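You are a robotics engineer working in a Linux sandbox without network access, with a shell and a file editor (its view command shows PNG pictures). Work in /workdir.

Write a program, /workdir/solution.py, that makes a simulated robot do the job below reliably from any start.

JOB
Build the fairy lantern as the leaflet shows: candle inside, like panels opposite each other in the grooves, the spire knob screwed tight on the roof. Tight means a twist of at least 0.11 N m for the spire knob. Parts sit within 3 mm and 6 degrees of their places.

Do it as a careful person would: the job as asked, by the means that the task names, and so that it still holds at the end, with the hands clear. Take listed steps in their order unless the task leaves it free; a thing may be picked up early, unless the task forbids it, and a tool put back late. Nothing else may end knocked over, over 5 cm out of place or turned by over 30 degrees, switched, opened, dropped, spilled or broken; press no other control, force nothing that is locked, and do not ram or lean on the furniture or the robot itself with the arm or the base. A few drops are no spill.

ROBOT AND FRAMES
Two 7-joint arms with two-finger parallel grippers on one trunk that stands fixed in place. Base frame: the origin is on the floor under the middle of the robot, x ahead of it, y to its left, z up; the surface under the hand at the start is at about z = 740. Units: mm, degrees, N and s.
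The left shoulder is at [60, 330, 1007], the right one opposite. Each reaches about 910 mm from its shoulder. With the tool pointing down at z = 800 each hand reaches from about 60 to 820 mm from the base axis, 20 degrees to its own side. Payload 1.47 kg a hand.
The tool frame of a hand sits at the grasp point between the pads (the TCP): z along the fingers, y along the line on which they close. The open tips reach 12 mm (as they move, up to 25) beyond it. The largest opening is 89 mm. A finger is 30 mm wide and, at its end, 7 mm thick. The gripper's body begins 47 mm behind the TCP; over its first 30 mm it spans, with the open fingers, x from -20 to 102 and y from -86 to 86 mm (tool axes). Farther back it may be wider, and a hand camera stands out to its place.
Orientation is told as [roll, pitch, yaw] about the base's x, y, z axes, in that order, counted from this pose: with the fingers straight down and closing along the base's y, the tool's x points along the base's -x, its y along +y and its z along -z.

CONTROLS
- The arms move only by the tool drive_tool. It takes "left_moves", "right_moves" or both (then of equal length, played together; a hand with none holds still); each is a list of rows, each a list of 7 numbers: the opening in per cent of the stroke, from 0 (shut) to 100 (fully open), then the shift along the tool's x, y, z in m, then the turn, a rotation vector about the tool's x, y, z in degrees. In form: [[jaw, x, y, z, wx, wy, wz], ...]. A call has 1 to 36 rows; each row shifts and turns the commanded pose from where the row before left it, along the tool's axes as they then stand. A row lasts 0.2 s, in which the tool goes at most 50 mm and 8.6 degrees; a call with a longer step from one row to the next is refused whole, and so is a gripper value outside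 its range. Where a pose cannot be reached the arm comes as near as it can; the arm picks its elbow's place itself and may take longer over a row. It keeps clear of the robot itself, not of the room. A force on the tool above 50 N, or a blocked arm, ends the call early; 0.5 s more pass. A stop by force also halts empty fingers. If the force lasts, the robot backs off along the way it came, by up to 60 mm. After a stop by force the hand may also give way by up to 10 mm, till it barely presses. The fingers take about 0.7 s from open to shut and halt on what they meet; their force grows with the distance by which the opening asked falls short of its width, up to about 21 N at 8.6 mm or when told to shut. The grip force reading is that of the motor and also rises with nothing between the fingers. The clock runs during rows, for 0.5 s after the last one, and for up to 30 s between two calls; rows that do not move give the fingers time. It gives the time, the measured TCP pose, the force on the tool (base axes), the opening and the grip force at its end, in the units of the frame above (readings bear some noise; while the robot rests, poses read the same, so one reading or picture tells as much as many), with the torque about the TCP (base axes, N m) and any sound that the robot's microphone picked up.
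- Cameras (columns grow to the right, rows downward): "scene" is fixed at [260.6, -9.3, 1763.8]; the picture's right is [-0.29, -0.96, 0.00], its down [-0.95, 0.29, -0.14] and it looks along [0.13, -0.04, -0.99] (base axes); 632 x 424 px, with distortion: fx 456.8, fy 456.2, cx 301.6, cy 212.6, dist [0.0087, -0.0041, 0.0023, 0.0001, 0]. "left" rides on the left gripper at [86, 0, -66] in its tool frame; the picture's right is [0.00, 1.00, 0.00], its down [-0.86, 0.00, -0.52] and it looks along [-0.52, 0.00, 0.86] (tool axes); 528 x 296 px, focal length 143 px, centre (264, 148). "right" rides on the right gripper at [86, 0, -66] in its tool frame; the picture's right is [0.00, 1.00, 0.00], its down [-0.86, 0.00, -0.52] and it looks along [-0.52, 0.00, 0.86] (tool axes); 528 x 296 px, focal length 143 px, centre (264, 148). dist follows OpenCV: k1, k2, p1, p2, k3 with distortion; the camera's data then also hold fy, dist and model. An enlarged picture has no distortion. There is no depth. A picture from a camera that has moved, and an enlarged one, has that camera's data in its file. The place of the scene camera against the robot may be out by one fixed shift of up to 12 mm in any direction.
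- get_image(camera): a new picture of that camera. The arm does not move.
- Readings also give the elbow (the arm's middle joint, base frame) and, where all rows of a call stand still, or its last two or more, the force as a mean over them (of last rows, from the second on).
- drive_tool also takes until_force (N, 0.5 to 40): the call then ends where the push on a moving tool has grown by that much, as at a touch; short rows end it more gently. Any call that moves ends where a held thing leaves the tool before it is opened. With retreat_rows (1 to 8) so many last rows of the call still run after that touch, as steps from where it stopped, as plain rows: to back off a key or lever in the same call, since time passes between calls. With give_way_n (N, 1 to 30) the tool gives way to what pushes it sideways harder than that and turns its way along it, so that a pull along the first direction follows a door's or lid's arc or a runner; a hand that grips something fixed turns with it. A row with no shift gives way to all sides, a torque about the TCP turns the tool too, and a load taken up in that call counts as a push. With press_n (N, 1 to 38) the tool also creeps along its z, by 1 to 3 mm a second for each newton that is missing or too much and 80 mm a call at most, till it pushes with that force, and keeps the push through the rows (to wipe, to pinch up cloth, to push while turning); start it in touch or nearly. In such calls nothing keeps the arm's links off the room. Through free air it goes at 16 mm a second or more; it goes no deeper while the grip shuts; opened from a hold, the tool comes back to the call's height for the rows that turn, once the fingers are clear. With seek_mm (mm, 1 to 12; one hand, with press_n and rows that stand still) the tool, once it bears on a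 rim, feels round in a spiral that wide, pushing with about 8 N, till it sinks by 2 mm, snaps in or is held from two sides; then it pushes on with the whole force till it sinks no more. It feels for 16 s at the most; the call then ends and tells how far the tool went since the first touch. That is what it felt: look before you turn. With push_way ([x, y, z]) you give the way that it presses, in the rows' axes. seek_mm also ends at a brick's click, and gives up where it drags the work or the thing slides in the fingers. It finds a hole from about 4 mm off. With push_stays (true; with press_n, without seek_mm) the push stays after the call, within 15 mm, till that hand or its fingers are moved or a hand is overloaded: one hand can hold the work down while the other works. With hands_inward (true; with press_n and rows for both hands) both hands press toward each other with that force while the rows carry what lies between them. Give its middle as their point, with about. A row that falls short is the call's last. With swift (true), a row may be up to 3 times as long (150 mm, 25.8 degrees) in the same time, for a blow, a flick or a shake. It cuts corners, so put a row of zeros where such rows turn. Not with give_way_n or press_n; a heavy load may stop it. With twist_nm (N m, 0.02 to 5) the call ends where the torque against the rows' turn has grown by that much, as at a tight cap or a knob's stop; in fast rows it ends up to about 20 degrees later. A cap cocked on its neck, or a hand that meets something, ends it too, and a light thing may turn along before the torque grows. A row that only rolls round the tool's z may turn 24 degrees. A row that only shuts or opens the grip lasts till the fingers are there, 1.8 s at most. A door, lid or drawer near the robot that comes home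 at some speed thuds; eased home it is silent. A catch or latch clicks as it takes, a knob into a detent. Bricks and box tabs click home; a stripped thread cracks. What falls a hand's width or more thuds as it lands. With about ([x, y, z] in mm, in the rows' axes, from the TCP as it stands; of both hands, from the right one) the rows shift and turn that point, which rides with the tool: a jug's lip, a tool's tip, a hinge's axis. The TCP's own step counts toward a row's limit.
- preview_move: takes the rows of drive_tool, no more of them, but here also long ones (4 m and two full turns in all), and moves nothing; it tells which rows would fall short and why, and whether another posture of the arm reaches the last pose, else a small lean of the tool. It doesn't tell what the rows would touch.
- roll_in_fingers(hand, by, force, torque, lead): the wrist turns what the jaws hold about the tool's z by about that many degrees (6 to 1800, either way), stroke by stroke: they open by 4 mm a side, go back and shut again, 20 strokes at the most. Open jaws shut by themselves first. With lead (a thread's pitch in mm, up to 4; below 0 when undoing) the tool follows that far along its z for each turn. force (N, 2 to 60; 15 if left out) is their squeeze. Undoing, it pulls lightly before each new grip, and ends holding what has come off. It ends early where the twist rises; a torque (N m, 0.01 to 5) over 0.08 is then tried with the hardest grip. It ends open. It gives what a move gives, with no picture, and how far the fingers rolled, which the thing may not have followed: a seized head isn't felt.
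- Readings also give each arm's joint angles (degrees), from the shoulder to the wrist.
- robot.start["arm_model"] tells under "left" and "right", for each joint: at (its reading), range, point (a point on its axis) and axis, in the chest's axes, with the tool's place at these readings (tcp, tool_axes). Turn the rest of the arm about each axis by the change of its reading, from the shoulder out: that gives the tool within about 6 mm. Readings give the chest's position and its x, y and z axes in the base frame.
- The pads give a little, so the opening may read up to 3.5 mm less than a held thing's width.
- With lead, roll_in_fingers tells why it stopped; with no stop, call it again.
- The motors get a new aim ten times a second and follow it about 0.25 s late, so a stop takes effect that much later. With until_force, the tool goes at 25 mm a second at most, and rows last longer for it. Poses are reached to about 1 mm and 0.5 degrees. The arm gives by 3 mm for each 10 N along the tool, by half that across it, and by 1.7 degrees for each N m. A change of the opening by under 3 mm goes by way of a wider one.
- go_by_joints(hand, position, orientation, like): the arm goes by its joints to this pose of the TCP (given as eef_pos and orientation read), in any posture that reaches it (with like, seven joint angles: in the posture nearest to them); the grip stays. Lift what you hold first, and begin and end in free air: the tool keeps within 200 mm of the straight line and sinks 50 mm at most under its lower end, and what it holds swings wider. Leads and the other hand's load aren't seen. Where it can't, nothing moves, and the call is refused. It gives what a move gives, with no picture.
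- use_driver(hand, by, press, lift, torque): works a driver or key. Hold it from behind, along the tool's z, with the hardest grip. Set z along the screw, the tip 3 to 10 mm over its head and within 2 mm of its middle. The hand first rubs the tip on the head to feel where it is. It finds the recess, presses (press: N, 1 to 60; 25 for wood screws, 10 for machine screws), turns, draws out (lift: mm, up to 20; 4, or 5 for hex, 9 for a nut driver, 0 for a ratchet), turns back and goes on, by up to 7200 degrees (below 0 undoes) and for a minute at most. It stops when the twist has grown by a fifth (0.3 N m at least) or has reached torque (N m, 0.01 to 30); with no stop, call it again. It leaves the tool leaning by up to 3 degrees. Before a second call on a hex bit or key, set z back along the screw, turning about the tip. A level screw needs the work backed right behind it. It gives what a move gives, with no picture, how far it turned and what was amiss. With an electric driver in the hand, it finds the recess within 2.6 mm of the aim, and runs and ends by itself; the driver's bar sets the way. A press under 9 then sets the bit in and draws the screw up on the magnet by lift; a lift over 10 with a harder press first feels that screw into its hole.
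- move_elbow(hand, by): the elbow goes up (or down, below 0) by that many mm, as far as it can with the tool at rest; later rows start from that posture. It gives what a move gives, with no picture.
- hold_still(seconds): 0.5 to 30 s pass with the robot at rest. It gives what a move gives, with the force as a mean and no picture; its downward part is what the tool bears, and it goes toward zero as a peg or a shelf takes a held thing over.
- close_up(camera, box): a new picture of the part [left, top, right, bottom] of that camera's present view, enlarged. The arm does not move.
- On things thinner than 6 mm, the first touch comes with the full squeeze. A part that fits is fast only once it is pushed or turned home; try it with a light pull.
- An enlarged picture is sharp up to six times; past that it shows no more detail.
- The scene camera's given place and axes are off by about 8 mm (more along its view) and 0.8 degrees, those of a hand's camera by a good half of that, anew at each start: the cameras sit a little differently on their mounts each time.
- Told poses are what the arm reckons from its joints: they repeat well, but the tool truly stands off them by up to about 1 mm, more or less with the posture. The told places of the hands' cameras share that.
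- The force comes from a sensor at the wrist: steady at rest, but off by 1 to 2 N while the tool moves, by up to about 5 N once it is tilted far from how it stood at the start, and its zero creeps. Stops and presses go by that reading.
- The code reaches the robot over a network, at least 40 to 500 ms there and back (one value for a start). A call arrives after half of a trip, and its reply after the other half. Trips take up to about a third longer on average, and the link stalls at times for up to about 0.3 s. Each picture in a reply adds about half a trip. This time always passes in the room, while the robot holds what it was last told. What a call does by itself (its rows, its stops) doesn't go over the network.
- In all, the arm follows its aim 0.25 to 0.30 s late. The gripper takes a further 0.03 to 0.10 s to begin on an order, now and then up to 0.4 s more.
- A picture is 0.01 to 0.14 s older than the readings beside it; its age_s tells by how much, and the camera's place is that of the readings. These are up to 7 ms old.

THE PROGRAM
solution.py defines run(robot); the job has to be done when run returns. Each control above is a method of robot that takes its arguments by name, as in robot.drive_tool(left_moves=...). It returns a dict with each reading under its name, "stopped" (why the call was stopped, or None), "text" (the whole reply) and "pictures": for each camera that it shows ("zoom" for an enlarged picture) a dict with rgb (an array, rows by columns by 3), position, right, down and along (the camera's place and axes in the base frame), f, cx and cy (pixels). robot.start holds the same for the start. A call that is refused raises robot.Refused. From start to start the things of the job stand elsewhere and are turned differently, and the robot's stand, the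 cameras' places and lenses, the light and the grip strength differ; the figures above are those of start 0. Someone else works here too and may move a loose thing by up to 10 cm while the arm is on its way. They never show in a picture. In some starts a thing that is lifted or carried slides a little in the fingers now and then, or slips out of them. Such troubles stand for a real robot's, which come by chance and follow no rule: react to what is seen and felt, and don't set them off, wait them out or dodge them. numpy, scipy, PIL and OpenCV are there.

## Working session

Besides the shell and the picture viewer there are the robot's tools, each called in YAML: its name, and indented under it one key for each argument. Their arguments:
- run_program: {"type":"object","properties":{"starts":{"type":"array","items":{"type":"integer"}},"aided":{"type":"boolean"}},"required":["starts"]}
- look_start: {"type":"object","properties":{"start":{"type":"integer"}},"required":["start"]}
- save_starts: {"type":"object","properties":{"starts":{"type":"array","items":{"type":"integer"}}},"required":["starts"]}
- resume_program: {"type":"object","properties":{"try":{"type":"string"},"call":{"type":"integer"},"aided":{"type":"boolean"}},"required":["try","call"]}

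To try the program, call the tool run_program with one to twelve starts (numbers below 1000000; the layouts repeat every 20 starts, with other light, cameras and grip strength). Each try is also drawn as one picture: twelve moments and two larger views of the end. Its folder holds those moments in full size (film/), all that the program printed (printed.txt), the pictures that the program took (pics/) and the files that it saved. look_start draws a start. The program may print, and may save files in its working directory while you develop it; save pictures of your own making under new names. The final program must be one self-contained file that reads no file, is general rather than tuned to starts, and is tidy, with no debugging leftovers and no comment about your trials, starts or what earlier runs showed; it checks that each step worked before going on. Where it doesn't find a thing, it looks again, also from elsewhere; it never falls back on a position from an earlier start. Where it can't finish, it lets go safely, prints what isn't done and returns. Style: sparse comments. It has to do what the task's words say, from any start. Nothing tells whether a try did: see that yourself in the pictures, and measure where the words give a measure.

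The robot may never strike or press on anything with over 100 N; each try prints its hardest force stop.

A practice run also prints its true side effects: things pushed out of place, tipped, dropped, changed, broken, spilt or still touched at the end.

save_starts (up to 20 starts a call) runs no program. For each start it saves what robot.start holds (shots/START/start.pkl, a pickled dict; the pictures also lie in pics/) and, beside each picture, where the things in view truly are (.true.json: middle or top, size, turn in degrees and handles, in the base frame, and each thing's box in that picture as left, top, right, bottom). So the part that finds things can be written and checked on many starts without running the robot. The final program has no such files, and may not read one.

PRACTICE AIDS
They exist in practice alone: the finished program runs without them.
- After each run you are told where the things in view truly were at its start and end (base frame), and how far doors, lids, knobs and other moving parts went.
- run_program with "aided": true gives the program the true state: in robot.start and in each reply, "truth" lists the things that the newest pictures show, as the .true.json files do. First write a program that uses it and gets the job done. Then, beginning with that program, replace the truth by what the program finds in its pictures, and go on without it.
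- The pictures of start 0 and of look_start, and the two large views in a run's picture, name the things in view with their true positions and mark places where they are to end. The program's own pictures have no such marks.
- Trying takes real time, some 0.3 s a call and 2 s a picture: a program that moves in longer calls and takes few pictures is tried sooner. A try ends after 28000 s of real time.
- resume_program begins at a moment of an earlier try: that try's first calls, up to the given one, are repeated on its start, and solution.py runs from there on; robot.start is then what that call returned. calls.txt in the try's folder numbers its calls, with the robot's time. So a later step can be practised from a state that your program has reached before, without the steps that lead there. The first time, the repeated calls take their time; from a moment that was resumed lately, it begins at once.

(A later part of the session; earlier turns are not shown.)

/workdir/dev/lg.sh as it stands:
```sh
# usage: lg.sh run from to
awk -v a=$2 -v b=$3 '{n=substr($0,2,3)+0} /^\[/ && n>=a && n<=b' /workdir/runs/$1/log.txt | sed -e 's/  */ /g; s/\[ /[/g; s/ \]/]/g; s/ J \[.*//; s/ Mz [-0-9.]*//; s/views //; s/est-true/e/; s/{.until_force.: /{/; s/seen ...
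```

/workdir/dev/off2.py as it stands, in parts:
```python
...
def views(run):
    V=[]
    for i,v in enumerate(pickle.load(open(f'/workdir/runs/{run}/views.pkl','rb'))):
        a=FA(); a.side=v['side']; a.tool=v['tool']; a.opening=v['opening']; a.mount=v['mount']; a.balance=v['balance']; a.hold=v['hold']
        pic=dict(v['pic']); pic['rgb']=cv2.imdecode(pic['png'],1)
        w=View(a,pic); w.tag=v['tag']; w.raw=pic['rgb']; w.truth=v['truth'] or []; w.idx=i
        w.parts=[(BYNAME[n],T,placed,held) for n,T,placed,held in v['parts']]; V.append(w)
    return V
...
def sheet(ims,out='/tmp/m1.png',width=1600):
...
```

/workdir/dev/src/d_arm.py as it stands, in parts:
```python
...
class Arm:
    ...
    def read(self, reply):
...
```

run_program:
  starts: [1010,1011,1012,1013,1014,1015,1016,1017,1018,1019]

```text
start 1010: the program ran to its end; ended at 920 s after 408 calls; force stops 0; side effects: none; picture: runs/042_start1010/film.png
truly, at the start (base frame, mm): electric candle middle [291.0, 67.0, 777.0], turned -149.0 degrees; grooved post middle [280.0, 195.0, 813.0], turned -90.0 degrees; grooved post middle [350.0, 195.0, 813.0], turned -90.0 degrees; grooved post middle [420.0, 195.0, 813.0], turned -90.0 degrees; grooved post middle [490.0, 195.0, 813.0], turned -90.0 degrees; moon panel middle [277.0, 297.0, 803.0], turned -90.0 degrees; star panel middle [347.0, 297.0, 803.0], turned -90.0 degrees; moon panel middle [487.0, 297.0, 803.0], turned -90.0 degrees; star panel middle [417.0, 297.0, 803.0], turned -90.0 degrees; lantern roof middle [460.0, -215.0, 785.0], turned -164.0 degrees; spire knob middle [293.0, -275.0, 770.0], turned -54.0 degrees; lantern base middle [395.0, 35.0, 761.0], turned -90.0 degrees; lantern leaflet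 middle [724.0, 17.0, 873.0], turned -81.0 degrees; lantern project board middle [385.0, 35.0, 754.0], turned -90.0 degrees
truly, at the end (base frame, mm): electric candle middle [396.0, 34.0, 791.0], turned -149.0 degrees; grooved post middle [352.0, 78.0, 821.0], turned -90.0 degrees; grooved post middle [352.0, -8.0, 821.0], turned -1.0 degrees; grooved post middle [438.0, -9.0, 821.0], turned 90.0 degrees; grooved post middle [438.0, 77.0, 821.0], turned -91.0 degrees; moon panel middle [438.0, 35.0, 820.0], turned 89.0 degrees; star panel middle [394.0, -9.0, 820.0], turned -1.0 degrees; moon panel middle [352.0, 35.0, 820.0], turned -91.0 degrees; star panel middle [396.0, 78.0, 820.0], turned -1.0 degrees; lantern roof middle [395.0, 35.0, 905.0], turned 89.0 degrees; spire knob middle [395.0, 35.0, 950.0], turned 82.0 degrees; green t-shirt middle [565.0, -474.0, 775.0], its own corners (two of the hem, then the upper outer ends) [[522.0, -474.0, 745.0], [565.0, -490.0, 745.0], [614.0, -554.0, 745.0], [554.0, -368.0, 747.0]], the middle of its top edge [615.0, -449.0, 745.0], 20% lying open; shirt basket middle [570.0, -470.0, 765.0], turned -90.0 degrees; purple t-shirt middle [575.0, 544.0, 775.0], its own corners (two of the hem, then the upper outer ends) [[618.0, 544.0, 745.0], [575.0, 560.0, 745.0], [526.0, 624.0, 745.0], [586.0, 438.0, 747.0]], the middle of its top edge [525.0, 519.0, 745.0], 20% lying open; shirt basket middle [570.0, 540.0, 765.0], turned -90.0 degrees; folded teal t-shirt middle [830.0, -430.0, 771.0], turned -89.0 degrees
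The lantern is built.
t 920 calls 408 cpu 74

start 1011: the program ran to its end; ended at 991 s after 428 calls; force stops 0; side effects: none; picture: runs/042_start1011/film.png
truly, at the start (base frame, mm): electric candle middle [553.0, -150.0, 777.0], turned 96.0 degrees; grooved post middle [330.0, 45.0, 813.0], turned -90.0 degrees; grooved post middle [400.0, 45.0, 813.0], turned -90.0 degrees; grooved post middle [470.0, 45.0, 813.0], turned -90.0 degrees; grooved post middle [540.0, 45.0, 813.0], turned -90.0 degrees; moon panel middle [327.0, 147.0, 803.0], turned -90.0 degrees; star panel middle [397.0, 147.0, 803.0], turned -90.0 degrees; moon panel middle [537.0, 147.0, 803.0], turned -90.0 degrees; star panel middle [467.0, 147.0, 803.0], turned -90.0 degrees; lantern roof middle [345.0, -422.0, 785.0], turned -97.0 degrees; spire knob middle [320.0, -152.0, 770.0], turned 178.0 degrees; lantern base middle [445.0, -115.0, 761.0], turned -90.0 degrees; lantern project board middle [435.0, -115.0, 754.0], turned -90.0 degrees; purple t-shirt middle [625.0, 394.0, 775.0], its own corners (two of the hem, then the upper outer ends) [[668.0, 394.0, 745.0], [625.0, 410.0, 745.0], [576.0, 474.0, 745.0], [636.0, 288.0, 747.0]], the middle of its top edge [574.0, 370.0, 745.0], 20% lying open; shirt basket middle [620.0, 390.0, 765.0], turned -90.0 degrees
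truly, at the end (base frame, mm): electric candle middle [446.0, -115.0, 791.0], turned -82.0 degrees; grooved post middle [402.0, -157.0, 821.0], turned -2.0 degrees; grooved post middle [489.0, -72.0, 821.0], turned -91.0 degrees; grooved post middle [403.0, -71.0, 821.0], turned 179.0 degrees; grooved post middle [488.0, -158.0, 821.0], turned 179.0 degrees; moon panel middle [402.0, -114.0, 820.0], turned -91.0 degrees; star panel middle [447.0, -72.0, 820.0], turned -1.0 degrees; moon panel middle [488.0, -116.0, 820.0], turned -92.0 degrees; star panel middle [445.0, -158.0, 820.0], turned -1.0 degrees; lantern roof middle [446.0, -115.0, 905.0], turned -92.0 degrees; spire knob middle [446.0, -115.0, 950.0], turned 97.0 degrees; green t-shirt middle [616.0, -624.0, 775.0], its own corners (two of the hem, then the upper outer ends) [[572.0, -624.0, 745.0], [615.0, -640.0, 745.0], [664.0, -704.0, 745.0], [605.0, -518.0, 747.0]], the middle of its top edge [666.0, -599.0, 745.0], 20% lying open; shirt basket middle [620.0, -620.0, 765.0], turned -90.0 degrees; purple t-shirt middle [625.0, 394.0, 775.0], its own corners (two of the hem, then the upper outer ends) [[668.0, 394.0, 745.0], [625.0, 410.0, 745.0], [576.0, 474.0, 745.0], [636.0, 288.0, 747.0]], the middle of its top edge [574.0, 370.0, 745.0], 20% lying open
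Trying again: a post slipped out of the fingers.
The lantern is built.
t 991 calls 428 cpu 105

start 1012: the program ran to its end; ended at 914 s after 400 calls; force stops 0; side effects: none; picture: runs/042_start1012/film.png
truly, at the start (base frame, mm): electric candle middle [327.0, 103.0, 758.0], turned -88.0 degrees; grooved post middle [430.0, 95.0, 813.0], turned -90.0 degrees; grooved post middle [500.0, 95.0, 813.0], turned -90.0 degrees; grooved post middle [570.0, 95.0, 813.0], turned -90.0 degrees; grooved post middle [640.0, 95.0, 813.0], turned -90.0 degrees; moon panel middle [427.0, 197.0, 803.0], turned -90.0 degrees; star panel middle [497.0, 197.0, 803.0], turned -90.0 degrees; moon panel middle [637.0, 197.0, 803.0], turned -90.0 degrees; star panel middle [567.0, 197.0, 803.0], turned -90.0 degrees; lantern roof middle [580.0, -340.0, 785.0], turned 175.0 degrees; spire knob middle [652.0, -152.0, 770.0], turned -128.0 degrees; lantern base middle [545.0, -65.0, 761.0], turned -90.0 degrees; lantern project board middle [535.0, -65.0, 754.0], turned -90.0 degrees
truly, at the end (base frame, mm): electric candle middle [546.0, -65.0, 791.0], turned 145.0 degrees; grooved post middle [503.0, -21.0, 821.0], turned -1.0 degrees; grooved post middle [589.0, -22.0, 821.0], turned -91.0 degrees; grooved post middle [502.0, -107.0, 821.0], turned -1.0 degrees; grooved post middle [588.0, -108.0, 821.0], turned 89.0 degrees; moon panel middle [588.0, -65.0, 820.0], turned -91.0 degrees; star panel middle [547.0, -22.0, 820.0], turned -1.0 degrees; moon panel middle [502.0, -63.0, 820.0], turned -91.0 degrees; star panel middle [545.0, -107.0, 820.0], turned -2.0 degrees; lantern roof middle [545.0, -65.0, 905.0], turned 178.0 degrees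; spire knob middle [545.0, -65.0, 950.0], turned 18.0 degrees; green t-shirt middle [716.0, -574.0, 775.0], its own corners (two of the hem, then the upper outer ends) [[672.0, -574.0, 745.0], [715.0, -590.0, 745.0], [764.0, -654.0, 745.0], [705.0, -468.0, 747.0]], the middle of its top edge [766.0, -549.0, 745.0], 20% lying open; shirt basket middle [720.0, -570.0, 765.0], turned -90.0 degrees
The lantern is built.
t 913 calls 400 cpu 88

start 1013: the program ran to its end; ended at 711 s after 395 calls; force stops 0; side effects: fl post0 is still touched; picture: runs/042_start1013/film.png
truly, at the start (base frame, mm): electric candle middle [303.0, 31.0, 766.0], turned 122.0 degrees; grooved post middle [380.0, 195.0, 813.0], turned -90.0 degrees; grooved post middle [450.0, 195.0, 813.0], turned -90.0 degrees; grooved post middle [520.0, 195.0, 813.0], turned -90.0 degrees; grooved post middle [590.0, 195.0, 813.0], turned -90.0 degrees; moon panel middle [377.0, 297.0, 803.0], turned -90.0 degrees; star panel middle [447.0, 297.0, 803.0], turned -90.0 degrees; moon panel middle [587.0, 297.0, 803.0], turned -90.0 degrees; star panel middle [517.0, 297.0, 803.0], turned -90.0 degrees; lantern roof middle [504.0, -165.0, 785.0], turned 140.0 degrees; spire knob middle [290.0, -165.0, 759.0], turned -99.0 degrees; lantern base middle [495.0, 35.0, 761.0], turned -90.0 degrees; lantern project board middle [485.0, 35.0, 754.0], turned -90.0 degrees; lantern leaflet middle [801.0, -73.0, 873.0], turned -92.0 degrees
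truly, at the end (base frame, mm): electric candle middle [495.0, 36.0, 791.0], turned 33.0 degrees; grooved post middle [430.0, 621.0, 1052.0], turned -90.0 degrees; grooved post middle [452.0, -6.0, 821.0], turned 91.0 degrees; grooved post middle [452.0, 80.0, 821.0], turned -92.0 degrees; grooved post middle [538.0, 80.0, 821.0], turned -89.0 degrees; moon panel middle [539.0, 38.0, 820.0], turned 93.0 degrees; star panel middle [495.0, -5.0, 820.0], turned 0.0 degrees; moon panel middle [452.0, 37.0, 820.0], turned -91.0 degrees; star panel middle [495.0, 79.0, 820.0], turned 0.0 degrees; lantern roof middle [504.0, -165.0, 785.0], turned 140.0 degrees; spire knob middle [290.0, -165.0, 759.0], turned -99.0 degrees; green t-shirt middle [666.0, -474.0, 775.0], its own corners (two of the hem, then the upper outer ends) [[622.0, -474.0, 745.0], [665.0, -490.0, 745.0], [714.0, -554.0, 745.0], [655.0, -368.0, 747.0]], the middle of its top edge [716.0, -449.0, 745.0], 20% lying open; shirt basket middle [670.0, -470.0, 765.0], turned -90.0 degrees; purple t-shirt middle [675.0, 544.0, 775.0], its own corners (two of the hem, then the upper outer ends) [[718.0, 544.0, 745.0], [675.0, 560.0, 745.0], [626.0, 624.0, 745.0], [685.0, 438.0, 747.0]], the middle of its top edge [624.0, 520.0, 745.0], 20% lying open; shirt basket middle [670.0, 540.0, 765.0], turned -90.0 degrees
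Trying again: a star panel slipped out of the fingers.
Trying again: a post is not in its place.
Trying again: the left arm does not reach its goal.
Trying again: the left arm does not reach its goal.
Trying again: the left arm does not reach its goal.
Trying again: the left arm does not reach its goal.
Trying again: the left arm does not reach its goal.
Trying again: the left arm does not reach its goal.
Trying again: the left arm does not reach its goal.
Trying again: the left arm does not reach its goal.
Trying again: the left arm does not reach its goal.
Trying again: the left arm does not reach its goal.
Trying again: the left arm does not reach its goal.
Trying again: the left arm does not reach its goal.
Trying again: the left arm does not reach its goal.
Trying again: the left arm does not reach its goal.
Stopped, as a post cannot be built in. Not done: post, roof, spire knob.
t 710 calls 395 cpu 101

start 1014: the program ran to its end; ended at 872 s after 369 calls; force stops 0; side effects: none; picture: runs/042_start1014/film.png
truly, at the start (base frame, mm): electric candle middle [296.0, -220.0, 777.0], turned -30.0 degrees; grooved post middle [330.0, 45.0, 813.0], turned -90.0 degrees; grooved post middle [400.0, 45.0, 813.0], turned -90.0 degrees; grooved post middle [470.0, 45.0, 813.0], turned -90.0 degrees; grooved post middle [540.0, 45.0, 813.0], turned -90.0 degrees; moon panel middle [327.0, 147.0, 803.0], turned -90.0 degrees; star panel middle [397.0, 147.0, 803.0], turned -90.0 degrees; moon panel middle [537.0, 147.0, 803.0], turned -90.0 degrees; star panel middle [467.0, 147.0, 803.0], turned -90.0 degrees; lantern roof middle [457.0, -302.0, 785.0], turned 47.0 degrees; spire knob middle [292.0, -307.0, 770.0], turned 121.0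 degrees; lantern base middle [445.0, -115.0, 761.0], turned -90.0 degrees; lantern project board middle [435.0, -115.0, 754.0], turned -90.0 degrees; lantern leaflet middle [770.0, -72.0, 873.0], turned -84.0 degrees; purple t-shirt middle [625.0, 394.0, 775.0], its own corners (two of the hem, then the upper outer ends) [[668.0, 394.0, 745.0], [625.0, 410.0, 745.0], [576.0, 474.0, 745.0], [636.0, 288.0, 747.0]], the middle of its top edge [574.0, 370.0, 745.0], 20% lying open; shirt basket middle [620.0, 390.0, 765.0], turned -90.0 degrees
truly, at the end (base frame, mm): electric candle middle [445.0, -115.0, 791.0], turned -150.0 degrees; grooved post middle [488.0, -158.0, 821.0], turned 180.0 degrees; grooved post middle [489.0, -72.0, 821.0], turned -92.0 degrees; grooved post middle [403.0, -71.0, 821.0], turned -90.0 degrees; grooved post middle [402.0, -157.0, 821.0], turned -1.0 degrees; moon panel middle [403.0, -114.0, 820.0], turned -92.0 degrees; star panel middle [446.0, -72.0, 820.0], turned -2.0 degrees; moon panel middle [488.0, -115.0, 820.0], turned -92.0 degrees; star panel middle [444.0, -158.0, 820.0], turned -2.0 degrees; lantern roof middle [445.0, -115.0, 905.0], turned 88.0 degrees; spire knob middle [445.0, -115.0, 950.0], turned -123.0 degrees; green t-shirt middle [616.0, -624.0, 775.0], its own corners (two of the hem, then the upper outer ends) [[572.0, -624.0, 745.0], [615.0, -640.0, 745.0], [664.0, -704.0, 745.0], [605.0, -518.0, 747.0]], the middle of its top edge [666.0, -599.0, 745.0], 20% lying open; shirt basket middle [620.0, -620.0, 765.0], turned -90.0 degrees; purple t-shirt middle [625.0, 394.0, 775.0], its own corners (two of the hem, then the upper outer ends) [[668.0, 394.0, 745.0], [625.0, 410.0, 745.0], [576.0, 474.0,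 745.0], [636.0, 288.0, 747.0]], the middle of its top edge [574.0, 370.0, 745.0], 20% lying open
The lantern is built.
t 872 calls 369 cpu 75

start 1015: the program ran to its end; ended at 869 s after 387 calls; force stops 0; side effects: none; picture: runs/042_start1015/film.png
truly, at the start (base frame, mm): electric candle middle [250.0, 37.0, 771.0], turned -63.0 degrees; grooved post middle [330.0, 145.0, 813.0], turned -90.0 degrees; grooved post middle [400.0, 145.0, 813.0], turned -90.0 degrees; grooved post middle [470.0, 145.0, 813.0], turned -90.0 degrees; grooved post middle [540.0, 145.0, 813.0], turned -90.0 degrees; moon panel middle [327.0, 247.0, 803.0], turned -90.0 degrees; star panel middle [397.0, 247.0, 803.0], turned -90.0 degrees; moon panel middle [537.0, 247.0, 803.0], turned -90.0 degrees; star panel middle [467.0, 247.0, 803.0], turned -90.0 degrees; lantern roof middle [552.0, -167.0, 785.0], turned 89.0 degrees; spire knob middle [463.0, -269.0, 770.0], turned 156.0 degrees; lantern base middle [445.0, -15.0, 761.0], turned -90.0 degrees; lantern project board middle [435.0, -15.0, 754.0], turned -90.0 degrees; purple t-shirt middle [625.0, 494.0, 775.0], its own corners (two of the hem, then the upper outer ends) [[668.0, 494.0, 745.0], [625.0, 510.0, 745.0], [576.0, 574.0, 745.0], [636.0, 388.0, 747.0]], the middle of its top edge [575.0, 469.0, 745.0], 20% lying open; shirt basket middle [620.0, 490.0, 765.0], turned -90.0 degrees; lantern leaflet middle [752.0, 29.0, 873.0], turned -83.0 degrees
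truly, at the end (base frame, mm): electric candle middle [445.0, -15.0, 791.0], turned -146.0 degrees; grooved post middle [403.0, 28.0, 821.0], turned 0.0 degrees; grooved post middle [489.0, 27.0, 821.0], turned -91.0 degrees; grooved post middle [402.0, -58.0, 821.0], turned -2.0 degrees; grooved post middle [488.0, -59.0, 821.0], turned 90.0 degrees; moon panel middle [488.0, -16.0, 820.0], turned 88.0 degrees; star panel middle [446.0, 28.0, 820.0], turned -2.0 degrees; moon panel middle [402.0, -14.0, 820.0], turned -91.0 degrees; star panel middle [444.0, -58.0, 820.0], turned -1.0 degrees; lantern roof middle [445.0, -15.0, 905.0], turned -92.0 degrees; spire knob middle [445.0, -15.0, 950.0], turned -102.0 degrees; green t-shirt middle [615.0, -524.0, 775.0], its own corners (two of the hem, then the upper outer ends) [[572.0, -524.0, 745.0], [615.0, -540.0, 745.0], [664.0, -604.0, 745.0], [604.0, -418.0, 747.0]], the middle of its top edge [665.0, -499.0, 745.0], 20% lying open; shirt basket middle [620.0, -520.0, 765.0], turned -90.0 degrees; purple t-shirt middle [625.0, 494.0, 775.0], its own corners (two of the hem, then the upper outer ends) [[668.0, 494.0, 745.0], [625.0, 510.0, 745.0], [576.0, 574.0, 745.0], [636.0, 388.0, 747.0]], the middle of its top edge [575.0, 469.0, 745.0], 20% lying open; shirt basket middle [620.0, 490.0, 765.0], turned -90.0 degrees
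Trying again: a spire knob is not where it was.
The lantern is built.
t 869 calls 387 cpu 91

start 1016: the program ran to its end; ended at 1090 s after 418 calls; force stops 0; side effects: none; picture: runs/042_start1016/film.png
truly, at the start (base frame, mm): electric candle middle [327.0, -96.0, 758.0], turned -87.0 degrees; grooved post middle [430.0, 45.0, 813.0], turned -90.0 degrees; grooved post middle [500.0, 45.0, 813.0], turned -90.0 degrees; grooved post middle [570.0, 45.0, 813.0], turned -90.0 degrees; grooved post middle [640.0, 45.0, 813.0], turned -90.0 degrees; moon panel middle [427.0, 147.0, 803.0], turned -90.0 degrees; star panel middle [497.0, 147.0, 803.0], turned -90.0 degrees; moon panel middle [637.0, 147.0, 803.0], turned -90.0 degrees; star panel middle [567.0, 147.0, 803.0], turned -90.0 degrees; lantern roof middle [621.0, -359.0, 785.0], turned -116.0 degrees; spire knob middle [356.0, -260.0, 762.0], turned -95.0 degrees; lantern base middle [545.0, -115.0, 761.0], turned -90.0 degrees; lantern project board middle [535.0, -115.0, 754.0], turned -90.0 degrees
truly, at the end (base frame, mm): electric candle middle [545.0, -115.0, 791.0], turned 124.0 degrees; grooved post middle [502.0, -72.0, 821.0], turned -91.0 degrees; grooved post middle [502.0, -157.0, 821.0], turned -1.0 degrees; grooved post middle [588.0, -72.0, 821.0], turned -91.0 degrees; grooved post middle [588.0, -158.0, 821.0], turned 89.0 degrees; moon panel middle [588.0, -116.0, 820.0], turned 89.0 degrees; star panel middle [546.0, -72.0, 820.0], turned -1.0 degrees; moon panel middle [502.0, -114.0, 820.0], turned -91.0 degrees; star panel middle [544.0, -158.0, 820.0], turned -1.0 degrees; lantern roof middle [545.0, -115.0, 905.0], turned -91.0 degrees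; spire knob middle [545.0, -115.0, 950.0], turned 38.0 degrees; green t-shirt middle [716.0, -624.0, 775.0], its own corners (two of the hem, then the upper outer ends) [[672.0, -624.0, 745.0], [715.0, -640.0, 745.0], [764.0, -704.0, 745.0], [705.0, -518.0, 747.0]], the middle of its top edge [766.0, -599.0, 745.0], 20% lying open; shirt basket middle [720.0, -620.0, 765.0], turned -90.0 degrees
Trying again: a roof is not where it was.
The lantern is built.
t 1090 calls 418 cpu 120

start 1017: the program ran to its end; ended at 785 s after 369 calls; force stops 0; side effects: none; picture: runs/042_start1017/film.png
truly, at the start (base frame, mm): electric candle middle [501.0, -67.0, 777.0], turned 91.0 degrees; grooved post middle [330.0, 195.0, 813.0], turned -90.0 degrees; grooved post middle [400.0, 195.0, 813.0], turned -90.0 degrees; grooved post middle [470.0, 195.0, 813.0], turned -90.0 degrees; grooved post middle [540.0, 195.0, 813.0], turned -90.0 degrees; moon panel middle [327.0, 297.0, 803.0], turned -90.0 degrees; star panel middle [397.0, 297.0, 803.0], turned -90.0 degrees; moon panel middle [537.0, 297.0, 803.0], turned -90.0 degrees; star panel middle [467.0, 297.0, 803.0], turned -90.0 degrees; lantern roof middle [454.0, -170.0, 785.0], turned -81.0 degrees; spire knob middle [352.0, -92.0, 770.0], turned -147.0 degrees; lantern base middle [445.0, 35.0, 761.0], turned -90.0 degrees; lantern project board middle [435.0, 35.0, 754.0], turned -90.0 degrees; lantern leaflet middle [729.0, 86.0, 873.0], turned -90.0 degrees; purple t-shirt middle [625.0, 544.0, 775.0], its own corners (two of the hem, then the upper outer ends) [[668.0, 544.0, 745.0], [625.0, 560.0, 745.0], [576.0, 624.0, 745.0], [636.0, 438.0, 747.0]], the middle of its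 top edge [575.0, 519.0, 745.0], 20% lying open; shirt basket middle [620.0, 540.0, 765.0], turned -90.0 degrees
truly, at the end (base frame, mm): electric candle middle [445.0, 34.0, 791.0], turned 2.0 degrees; grooved post middle [402.0, 78.0, 821.0], turned -91.0 degrees; grooved post middle [402.0, -8.0, 821.0], turned -2.0 degrees; grooved post middle [488.0, -8.0, 821.0], turned 89.0 degrees; grooved post middle [488.0, 78.0, 821.0], turned -91.0 degrees; moon panel middle [489.0, 34.0, 820.0], turned 90.0 degrees; star panel middle [444.0, -8.0, 820.0], turned -1.0 degrees; moon panel middle [402.0, 36.0, 820.0], turned -91.0 degrees; star panel middle [446.0, 78.0, 820.0], turned 0.0 degrees; lantern roof middle [445.0, 35.0, 905.0], turned 178.0 degrees; spire knob middle [445.0, 35.0, 950.0], turned -76.0 degrees; green t-shirt middle [615.0, -474.0, 775.0], its own corners (two of the hem, then the upper outer ends) [[572.0, -474.0, 745.0], [615.0, -490.0, 745.0], [664.0, -554.0, 745.0], [604.0, -368.0, 747.0]], the middle of its top edge [665.0, -449.0, 745.0], 20% lying open; shirt basket middle [620.0, -470.0, 765.0], turned -90.0 degrees; purple t-shirt middle [625.0, 544.0, 775.0], its own corners (two of the hem, then the upper outer ends) [[668.0, 544.0, 745.0], [625.0, 560.0, 745.0], [576.0, 624.0, 745.0], [636.0, 438.0, 747.0]], the middle of its top edge [575.0, 519.0, 745.0], 20% lying open; shirt basket middle [620.0, 540.0, 765.0], turned -90.0 degrees
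The lantern is built.
t 785 calls 369 cpu 75

start 1018: the program ran to its end; ended at 942 s after 371 calls; force stops 0; side effects: none; picture: runs/042_start1018/film.png
truly, at the start (base frame, mm): electric candle middle [388.0, 34.0, 777.0], turned -39.0 degrees; grooved post middle [430.0, 145.0, 813.0], turned -90.0 degrees; grooved post middle [500.0, 145.0, 813.0], turned -90.0 degrees; grooved post middle [570.0, 145.0, 813.0], turned -90.0 degrees; grooved post middle [640.0, 145.0, 813.0], turned -90.0 degrees; moon panel middle [427.0, 247.0, 803.0], turned -90.0 degrees; star panel middle [497.0, 247.0, 803.0], turned -90.0 degrees; moon panel middle [637.0, 247.0, 803.0], turned -90.0 degrees; star panel middle [567.0, 247.0, 803.0], turned -90.0 degrees; lantern roof middle [474.0, -182.0, 785.0], turned 30.0 degrees; spire knob middle [436.0, -298.0, 770.0], turned -106.0 degrees; lantern base middle [545.0, -15.0, 761.0], turned -90.0 degrees; lantern project board middle [535.0, -15.0, 754.0], turned -90.0 degrees
truly, at the end (base frame, mm): electric candle middle [546.0, -16.0, 791.0], turned -129.0 degrees; grooved post middle [589.0, 27.0, 821.0], turned -91.0 degrees; grooved post middle [588.0, -59.0, 821.0], turned 89.0 degrees; grooved post middle [502.0, -58.0, 821.0], turned 90.0 degrees; grooved post middle [503.0, 28.0, 821.0], turned -91.0 degrees; moon panel middle [502.0, -14.0, 820.0], turned -91.0 degrees; star panel middle [546.0, 28.0, 820.0], turned -1.0 degrees; moon panel middle [588.0, -16.0, 820.0], turned 89.0 degrees; star panel middle [545.0, -59.0, 820.0], turned 0.0 degrees; lantern roof middle [546.0, -15.0, 905.0], turned -2.0 degrees; spire knob middle [546.0, -15.0, 950.0], turned 16.0 degrees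; green t-shirt middle [715.0, -524.0, 775.0], its own corners (two of the hem, then the upper outer ends) [[672.0, -524.0, 745.0], [715.0, -540.0, 745.0], [764.0, -604.0, 745.0], [704.0, -418.0, 747.0]], the middle of its top edge [765.0, -499.0, 745.0], 20% lying open; shirt basket middle [720.0, -520.0, 765.0], turned -90.0 degrees; purple t-shirt middle [725.0, 494.0, 775.0], its own corners (two of the hem, then the upper outer ends) [[768.0, 494.0, 745.0], [725.0, 510.0, 745.0], [676.0, 574.0, 745.0], [736.0, 388.0, 747.0]], the middle of its top edge [675.0, 469.0, 745.0], 20% lying open
The lantern is built.
t 942 calls 371 cpu 74

start 1019: the program ran to its end; ended at 979 s after 442 calls; force stops 0; side effects: none; picture: runs/042_start1019/film.png
truly, at the start (base frame, mm): electric candle middle [381.0, 83.0, 777.0], turned 179.0 degrees; grooved post middle [380.0, 145.0, 813.0], turned -90.0 degrees; grooved post middle [450.0, 145.0, 813.0], turned -90.0 degrees; grooved post middle [520.0, 145.0, 813.0], turned -90.0 degrees; grooved post middle [590.0, 145.0, 813.0], turned -90.0 degrees; moon panel middle [377.0, 247.0, 803.0], turned -90.0 degrees; star panel middle [447.0, 247.0, 803.0], turned -90.0 degrees; moon panel middle [587.0, 247.0, 803.0], turned -90.0 degrees; star panel middle [517.0, 247.0, 803.0], turned -90.0 degrees; lantern roof middle [484.0, -274.0, 785.0], turned -7.0 degrees; spire knob middle [446.0, -145.0, 770.0], turned -179.0 degrees; lantern base middle [495.0, -15.0, 761.0], turned -90.0 degrees; lantern project board middle [485.0, -15.0, 754.0], turned -90.0 degrees
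truly, at the end (base frame, mm): electric candle middle [496.0, -15.0, 791.0], turned -96.0 degrees; grooved post middle [538.0, -59.0, 821.0], turned -91.0 degrees; grooved post middle [539.0, 28.0, 821.0], turned -91.0 degrees; grooved post middle [453.0, 29.0, 821.0], turned -1.0 degrees; grooved post middle [452.0, -58.0, 821.0], turned -1.0 degrees; moon panel middle [538.0, -16.0, 820.0], turned 89.0 degrees; star panel middle [494.0, -58.0, 820.0], turned -2.0 degrees; moon panel middle [452.0, -14.0, 820.0], turned -91.0 degrees; star panel middle [497.0, 28.0, 820.0], turned -1.0 degrees; lantern roof middle [496.0, -15.0, 905.0], turned -91.0 degrees; spire knob middle [496.0, -16.0, 950.0], turned 95.0 degrees; green t-shirt middle [665.0, -524.0, 775.0], its own corners (two of the hem, then the upper outer ends) [[622.0, -524.0, 745.0], [665.0, -540.0, 745.0], [714.0, -604.0, 745.0], [654.0, -418.0, 747.0]], the middle of its top edge [715.0, -499.0, 745.0], 20% lying open; shirt basket middle [670.0, -520.0, 765.0], turned -90.0 degrees; purple t-shirt middle [675.0, 494.0, 775.0], its own corners (two of the hem, then the upper outer ends) [[718.0, 494.0, 745.0], [675.0, 510.0, 745.0], [626.0, 574.0, 745.0], [686.0, 388.0, 747.0]], the middle of its top edge [625.0, 469.0, 745.0], 20% lying open; shirt basket middle [670.0, 490.0, 765.0], turned -90.0 degrees
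Trying again: a post slipped out of the fingers.
Trying again: a post slipped out of the fingers.
The lantern is built.
t 979 calls 442 cpu 128
```

```bash
cd /workdir; python3 dev/summ.py 042_start1013 | head -20; sh dev/lg.sh 042_start1013 225 400 190 | head -90
```

```text
== 042_start1013 Stopped, as a post cannot be built in. Not done: post, roof, spire knob.
    cand/l; post/l+p; post/l; post/l+p sl2; post/l+p; moon/l x2 dz5; moon/l; star/l sl9;
   [261 494] STOP drive_tool stopped in row 21 (left hand): the held thing left the tool; the commanded pose is now the measured one
   [261 494] TROUBLE in put : a star panel slipped out of the fingers
   [272 512] find_again [495.4 -8. 821. ] lean 0.3 yaw 89.9 cpu 13.5
    star/r;
   [298 571] TROUBLE in inspect : a post is not in its place
   [306 585] find_again [560. -62.7 770.5] lean 76.8 yaw 100.2 cpu 19.4
    post/r/p-90/c109 relay
   [334 655] hand_over done 
   [337 663] MISSED [537.4 -5.2 807.2] yaw 98 left tcp [515.3 40.9 999.2] yaw 134 tip [27.1 19.8] w 18.5 F [-0.4 -0.3 -0.6] Mz -0.02 J [ 39 59 -7 22 -6 131 -15]
   [338 664] MISSED [ 515.3 40.9 1222. ] yaw 134 left tcp [ 515.4 41.1 1000.1] yaw 134 tip [27.1 19.8] w 18.5 F [-0.4 -0.2 -0.5] Mz -0.01 J [ 39 59 -7 23 -6 130 -15]
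   [339 664] REFUSED go_by_joints it found no way there; nothing moved
   [339 664] TROUBLE in cross : the left arm does not reach its goal
   [341 666] MISSED [537.4 -5.2 807.2] yaw 98 left tcp [ 514.6 40.9 1000.3] yaw 134 tip [27.9 19.4] w 18.5 F [-0.5 -0.1 -0.6] Mz -0.02 J [ 39 60 -7 21 -7 131 -16]
   [342 667] MISSED [ 514.6 40.9 1222.1] yaw 134 left tcp [ 514. 41.7 1003.5] yaw 134 tip [27.9 19.4] w 18.5 F [-0.3 -0.6 -0.2] Mz -0.03 J [ 39 59 -7 21 -7 131 -16]
   [343 667] REFUSED go_by_joints it found no way there; nothing moved
   [343 667] TROUBLE in cross : the left arm does not reach its goal
   [345 669] MISSED [537.4 -5.2 807.2] yaw 98 left tcp [ 513.4 41.4 1003.3] yaw 134 tip [27.9 19.4] w 18.5 F [-0.4 -0.1 -0.1] Mz -0.01 J [ 40 59 -7 21 -7 132 -16]
   [346 670] MISSED [ 513.4 41.4 1222.1] yaw 134 left tcp [ 512.5 42.1 1006.6] yaw 134 tip [27.9 19.4] w 18.5 F [-0.7 -0.4 -0.4] Mz -0.05 J [ 40 59 -7 22 -7 132 -16]
[227 427] fit star [65, 66] sc 0.84 [86 87] moved [-0.5 -0.5 0.2 0.3 -1.8 0] [516 296.8 803.2] lean 4.1 yaw -0.0 
[227 427] plan star cost 11.4 left at [516 296.8 803.2] pitch 0 w 3 -> [0 42.5 20] 
[229 431] fit star [65, 66, 67] sc 0.85 [86 87 85] moved [-0 0 0 0 0 0] [516 296.8 803.3] lean 4.1 yaw -0.0 
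[232 436] seize left tcp [513 297 848] yaw 90 tip [0.1 -4.2] w 3.3 F [1.2 -0.3 -0.2]
[235 442] track_load slid 9.0 [494 76.3 935.8] lean 0.1 yaw 90.1 
[235 442] fit base [68] sc 0.77 [78] moved [0.2 -0.1 0.3 0 0 0.1] [494.6 34.4 761] lean 0.0 yaw 0.3 
[237 450] drive 30 {6.0} STOPPED left tcp [494.4 76.6 875.5] yaw -180 tip [-0.1 -0.1] w 3.3 F [0.3 0.1 0.1]
[237 450] put dz 1.1 left tcp [494.4 76.6 875.5] yaw -180 tip [-0.1 -0.1] w 3.3 F [0.3 0.1 0.1]
[244 461] fit base [69, 70] sc 0.80 [81 80] moved [-0.2 0.2 0.2 0 0 -0] [494.4 34.5 761] lean 0.0 yaw 0.3 
[244 461] fit star [69, 70] sc 0.74 [81 62] moved [0.7 -0 0.1 -0 -0.9 -0.1] [494.2 77.6 820.5] lean 0.9 yaw 90.2 
[244 461] fit star [69, 70] sc 0.74 [81 64] moved [0.8 -0.1 2.2 -0 -1 -0.1] [494.2 77.8 822.7] lean 1.0 yaw 90.1 
[244 461] inspect ok 
[244 461] plan star cost 9.5 left at [446.6 296.6 802.9] pitch 0 w 3 -> [0 -42.5 20] 
[249 471] fit star [71, 72] sc 0.85 [87 87] moved [-0.4 -0.1 0.8 0.5 -1.9 -0.1] [446.1 296.4 803.7] lean 4.4 yaw 0.0 
[249 471] plan star cost 10.9 left at [446.1 296.4 803.7] pitch 0 w 3 -> [0 -42.5 20] 
[253 476] fit star [71, 72, 73] sc 0.85 [87 87 85] moved [-0 0 -0 0 -0 0] [446.1 296.5 803.7] lean 4.4 yaw 0.0 
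[256 481] seize left tcp [442.9 296.4 847.5] yaw 90 tip [0 -4.4] w 3.3 F [0 0 -0.1]
[259 488] track_load slid 18.0 [494.8 -7.7 926.2] lean 0.2 yaw 90.2 
[259 488] fit base [74] sc 0.76 [77] moved [-0.2 -0.1 0.2 0 0 -0.1] [494.2 34.4 761] lean 0.0 yaw 0.1 
[261 494] STOP drive_tool stopped in row 21 (left hand): the held thing left the tool; the commanded pose is now the measured one
[261 494] drive 30 {6.0} STOPPED left tcp [494.4 -8.9 923] yaw -180 tip [0 -0.1] w 0.0 F [-0.2 -0.3 -0.7]
[261 494] TROUBLE in put : a star slipped out of the fingers
[272 512] find_again [495.4 -8 821] lean 0.3 yaw 89.9 cpu 13.5
[272 512] plan star cost 23.4 right at [495.4 -8 821] pitch 0 w 3 -> [0 -42.5 20] 
[276 532] fit star [78, 79] sc 0.74 [72 85] moved [2 -0.7 -0.2 0 -2 -0.2] [496.1 -6 820.8] lean 2.3 yaw 89.7 
[276 532] plan star cost 24.7 right at [496.1 -6 820.8] pitch 0 w 3 -> [0 -42.5 20] 
[278 536] fit star [78, 79, 80] sc 0.76 [72 86 78] moved [0.2 0.1 -0.2 -0 -0.5 0] [496 -5.8 820.6] lean 2.7 yaw 89.8 
[281 541] seize right tcp [496.2 -9.2 865.3] yaw 180 tip [2.3 0.2] w 3.3 F [-0.5 -2.7 0.5]
[284 545] track_load slid 0.0 [494.6 -7.8 944.7] lean 0.2 yaw 90.2 
[284 545] fit base [81] sc 0.61 [61] moved [1.2 2.3 0.3 -0 0 -0] [495.5 36.8 761.1] lean 0.0 yaw 0.1 
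[286 553] drive 30 {6.0} STOPPED right tcp [495.3 -5.1 865.2] yaw -180 tip [0.1 0] w 3.3 F [-0.3 0 0.2]
[286 553] put dz -0.2 right tcp [495.3 -5.1 865.2] yaw -180 tip [0.1 0] w 3.3 F [-0.3 0 0.2]
[292 562] fit base [82, 83] sc 0.62 [64 61] moved [-0.5 0.2 0.3 -0 0 -0.3] [495 37 761.1] lean 0.0 yaw -0.2 
[292 562] fit star [82, 83] sc 0.68 [81 65] moved [0.1 -0 -0 0.1 -0.3 0.3] [494.8 -5.4 820.6] lean 0.4 yaw 90.0 
[292 562] fit star [82, 83] sc 0.69 [81 64] moved [0.2 -0.3 0.1 0.2 -0.4 0.4] [495.1 -5.3 820.7] lean 0.5 yaw 90.2 
[292 562] inspect ok 
[298 571] fit base [84, 85] sc 0.73 [75 72] moved [0.1 0.2 0.3 -0 0 0] [495.1 37.2 761.1] lean 0.0 yaw -0.2 
[298 571] fit post [84, 85] sc 0.08 [9 7] moved [0.1 0.1 -0 0 0 0.1] [537.5 -5.4 821.1] lean 0.0 yaw -0.1 
[298 571] fit post [84, 85] sc 0.23 [34 9] moved [-4.5 -5 0.9 -2.4 -2.3 0.4] [532.9 -10.5 822] lean 3.3 yaw 0.3 
[298 571] TROUBLE in inspect : a post is not in its place
[306 585] find_again [560 -62.7 770.5] lean 76.8 yaw 100.2 cpu 19.4
[306 585] plan post cost 109.0 right at [560 -62.7 770.5] pitch -90 w 18 relay -> [42.5 -42.5 10] 
[312 612] fit post [89, 90] sc 0.83 [82 86] moved [0.1 -0.4 0.1 -0.1 0.2 0.1] [560.3 -62.4 770.4] lean 77.1 yaw 100.7 
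[312 612] plan post cost 109.2 right at [560.3 -62.4 770.4] pitch -90 w 18 relay -> [42.5 -42.5 10] 
[316 622] fit post [89, 90, 91] sc 0.83 [83 86 82] moved [-0.1 0.1 0.1 0 0 -0.4] [560.3 -62.4 770.5] lean 77.1 yaw 99.0 
[318 627] drive 15 {4} STOPPED right tcp [555 -35.2 792.8] yaw 101 tip [12.7 2.3] w 29.7 F [-0.3 -0.5 1]
[320 629] seize right tcp [555.2 -35.3 793.4] yaw 101 tip [12.7 2.3] w 18.5 F [-0.8 0 1.5]
[328 645] fit post [92, 93] sc 0.83 [85 86] moved [-0.5 -0.4 10.3 0.2 0.1 0.1] [494.4 37 966.4] lean 135.0 yaw 59.8 
[331 651] seize left tcp [508.2 60 993.2] yaw 150 tip [-38.9 22.6] w 18.5 F [0.2 -0.3 -0.3]
[334 655] hand_over done 
[337 663] MISSED [537.4 -5.2 807.2] yaw 98 left tcp [515.3 40.9 999.2] yaw 134 tip [27.1 19.8] w 18.5 F [-0.4 -0.3 -0.6]
[338 664] MISSED [515.3 40.9 1222] yaw 134 left tcp [515.4 41.1 1000.1] yaw 134 tip [27.1 19.8] w 18.5 F [-0.4 -0.2 -0.5]
[339 664] REFUSED go_by_joints it found no way there; nothing moved
[339 664] TROUBLE in cross : the left arm does not reach its goal
[341 666] MISSED [537.4 -5.2 807.2] yaw 98 left tcp [514.6 40.9 1000.3] yaw 134 tip [27.9 19.4] w 18.5 F [-0.5 -0.1 -0.6]
[342 667] MISSED [514.6 40.9 1222.1] yaw 134 left tcp [514 41.7 1003.5] yaw 134 tip [27.9 19.4] w 18.5 F [-0.3 -0.6 -0.2]
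[343 667] REFUSED go_by_joints it found no way there; nothing moved
[343 667] TROUBLE in cross : the left arm does not reach its goal
[345 669] MISSED [537.4 -5.2 807.2] yaw 98 left tcp [513.4 41.4 1003.3] yaw 134 tip [27.9 19.4] w 18.5 F [-0.4 -0.1 -0.1]
[346 670] MISSED [513.4 41.4 1222.1] yaw 134 left tcp [512.5 42.1 1006.6] yaw 134 tip [27.9 19.4] w 18.5 F [-0.7 -0.4 -0.4]
[347 670] REFUSED go_by_joints it found no way there; nothing moved
[347 670] TROUBLE in cross : the left arm does not reach its goal
[349 672] MISSED [537.4 -5.2 807.2] yaw 98 left tcp [511.5 42.2 1006.2] yaw 133 tip [28.5 19.5] w 18.5 F [-0.5 -0.1 -0.3]
[350 673] MISSED [511.5 42.2 1222.1] yaw 133 left tcp [510.7 43 1009.2] yaw 133 tip [28.5 19.4] w 18.5 F [-0.3 -0.4 -0.7]
[351 673] REFUSED go_by_joints it found no way there; nothing moved
[351 673] TROUBLE in cross : the left arm does not reach its goal
[353 675] MISSED [537.4 -5.2 807.2] yaw 98 left tcp [509.9 42.6 1009] yaw 133 tip [28.5 19.5] w 18.5 F [-0.5 -0.4 -0.4]
[354 676] MISSED [509.9 42.6 1222.1] yaw 133 left tcp [509.2 43.4 1011.6] yaw 133 tip [28.5 19.5] w 18.5 F [-0.5 -0.4 -0.7]
[355 676] REFUSED go_by_joints it found no way there; nothing moved
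[355 676] TROUBLE in cross : the left arm does not reach its goal
[357 678] MISSED [537.4 -5.2 807.2] yaw 98 left tcp [507.9 43.4 1011.3] yaw 133 tip [29.4 19.2] w 18.5 F [-0.4 -0.6 -0.4]
[358 678] MISSED [507.9 43.4 1222.1] yaw 133 left tcp [507.5 43.9 1014.4] yaw 133 tip [29.4 19.2] w 18.5 F [-0.6 -0.3 -0.3]
[359 678] REFUSED go_by_joints it found no way there; nothing moved
[359 678] TROUBLE in cross : the left arm does not reach its goal
[361 680] MISSED [537.4 -5.2 807.2] yaw 98 left tcp [505.9 44.8 1014.8] yaw 133 tip [30.2 18.9] w 18.5 F [-0.6 -0.4 -0.4]
[362 681] MISSED [505.9 44.8 1222.1] yaw 133 left tcp [505.2 45.6 1017.6] yaw 133 tip [30.3 18.9] w 18.5 F [-0.7 -0.3 -0.7]
[363 681] REFUSED go_by_joints it found no way there; nothing moved
[363 681] TROUBLE in cross : the left arm does not reach its goal
[365 683] MISSED [537.4 -5.2 807.2] yaw 98 left tcp [504.4 45.8 1018] yaw 133 tip [30.6 19.2] w 18.5 F [-0.4 -0.1 -0.5]
[366 684] MISSED [504.4 45.8 1222] yaw 133 left tcp [504 46.6 1020.1] yaw 133 tip [30.6 19.1] w 18.5 F [-0.5 -0.4 -0.5]
[367 684] REFUSED go_by_joints it found no way there; nothing moved
[367 684] TROUBLE in cross : the left arm does not reach its goal
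[369 686] MISSED [537.4 -5.2 807.2] yaw 98 left tcp [503.1 46.6 1020.1] yaw 132 tip [31.4 18.8] w 18.5 F [-0.4 -0.1 -0.4]
[370 687] MISSED [503.1 46.6 1222] yaw 132 left tcp [502.5 47.4 1023.3] yaw 132 tip [31.4 18.8] w 18.5 F [-0.4 -0.3 -0.7]
[371 687] REFUSED go_by_joints it found no way there; nothing moved
[371 687] TROUBLE in cross : the left arm does not reach its goal
[373 689] MISSED [537.4 -5.2 807.2] yaw 98 left tcp [501.4 47.3 1023] yaw 132 tip [31.6 19] w 18.5 F [-0.7 -0.2 -0.6]
[374 690] MISSED [501.4 47.3 1222] yaw 132 left tcp [500.9 47.9 1026.5] yaw 132 tip [31.5 18.8] w 18.5 F [-0.6 0 -0.5]
[375 690] REFUSED go_by_joints it found no way there; nothing moved
[375 690] TROUBLE in cross : the left arm does not reach its goal
```

View /workdir/runs/042_start1013/film.png

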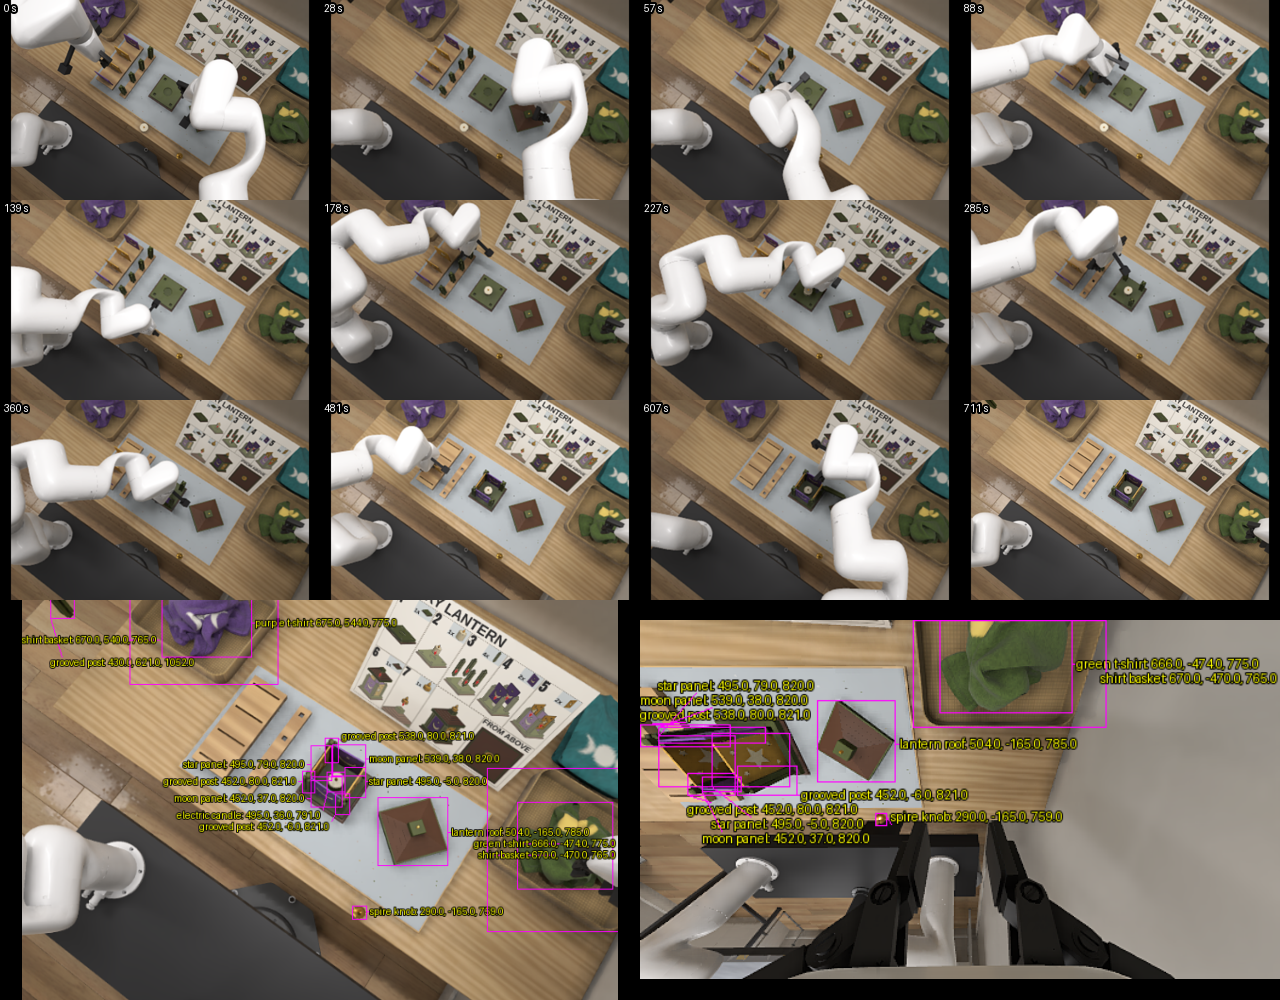

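```bash
cd /workdir && cat > /tmp/t5.py <<'EOF'
exec(open('/workdir/dev/off2.py').read())
V=views('042_start1013')
sheet([V[i].raw for i in (74,75,76,77,78,79,80,81,82)])
EOF
python3 /tmp/t5.py; grep -n SOUND runs/042_start1013/log.txt
```

```text
(no output)
```

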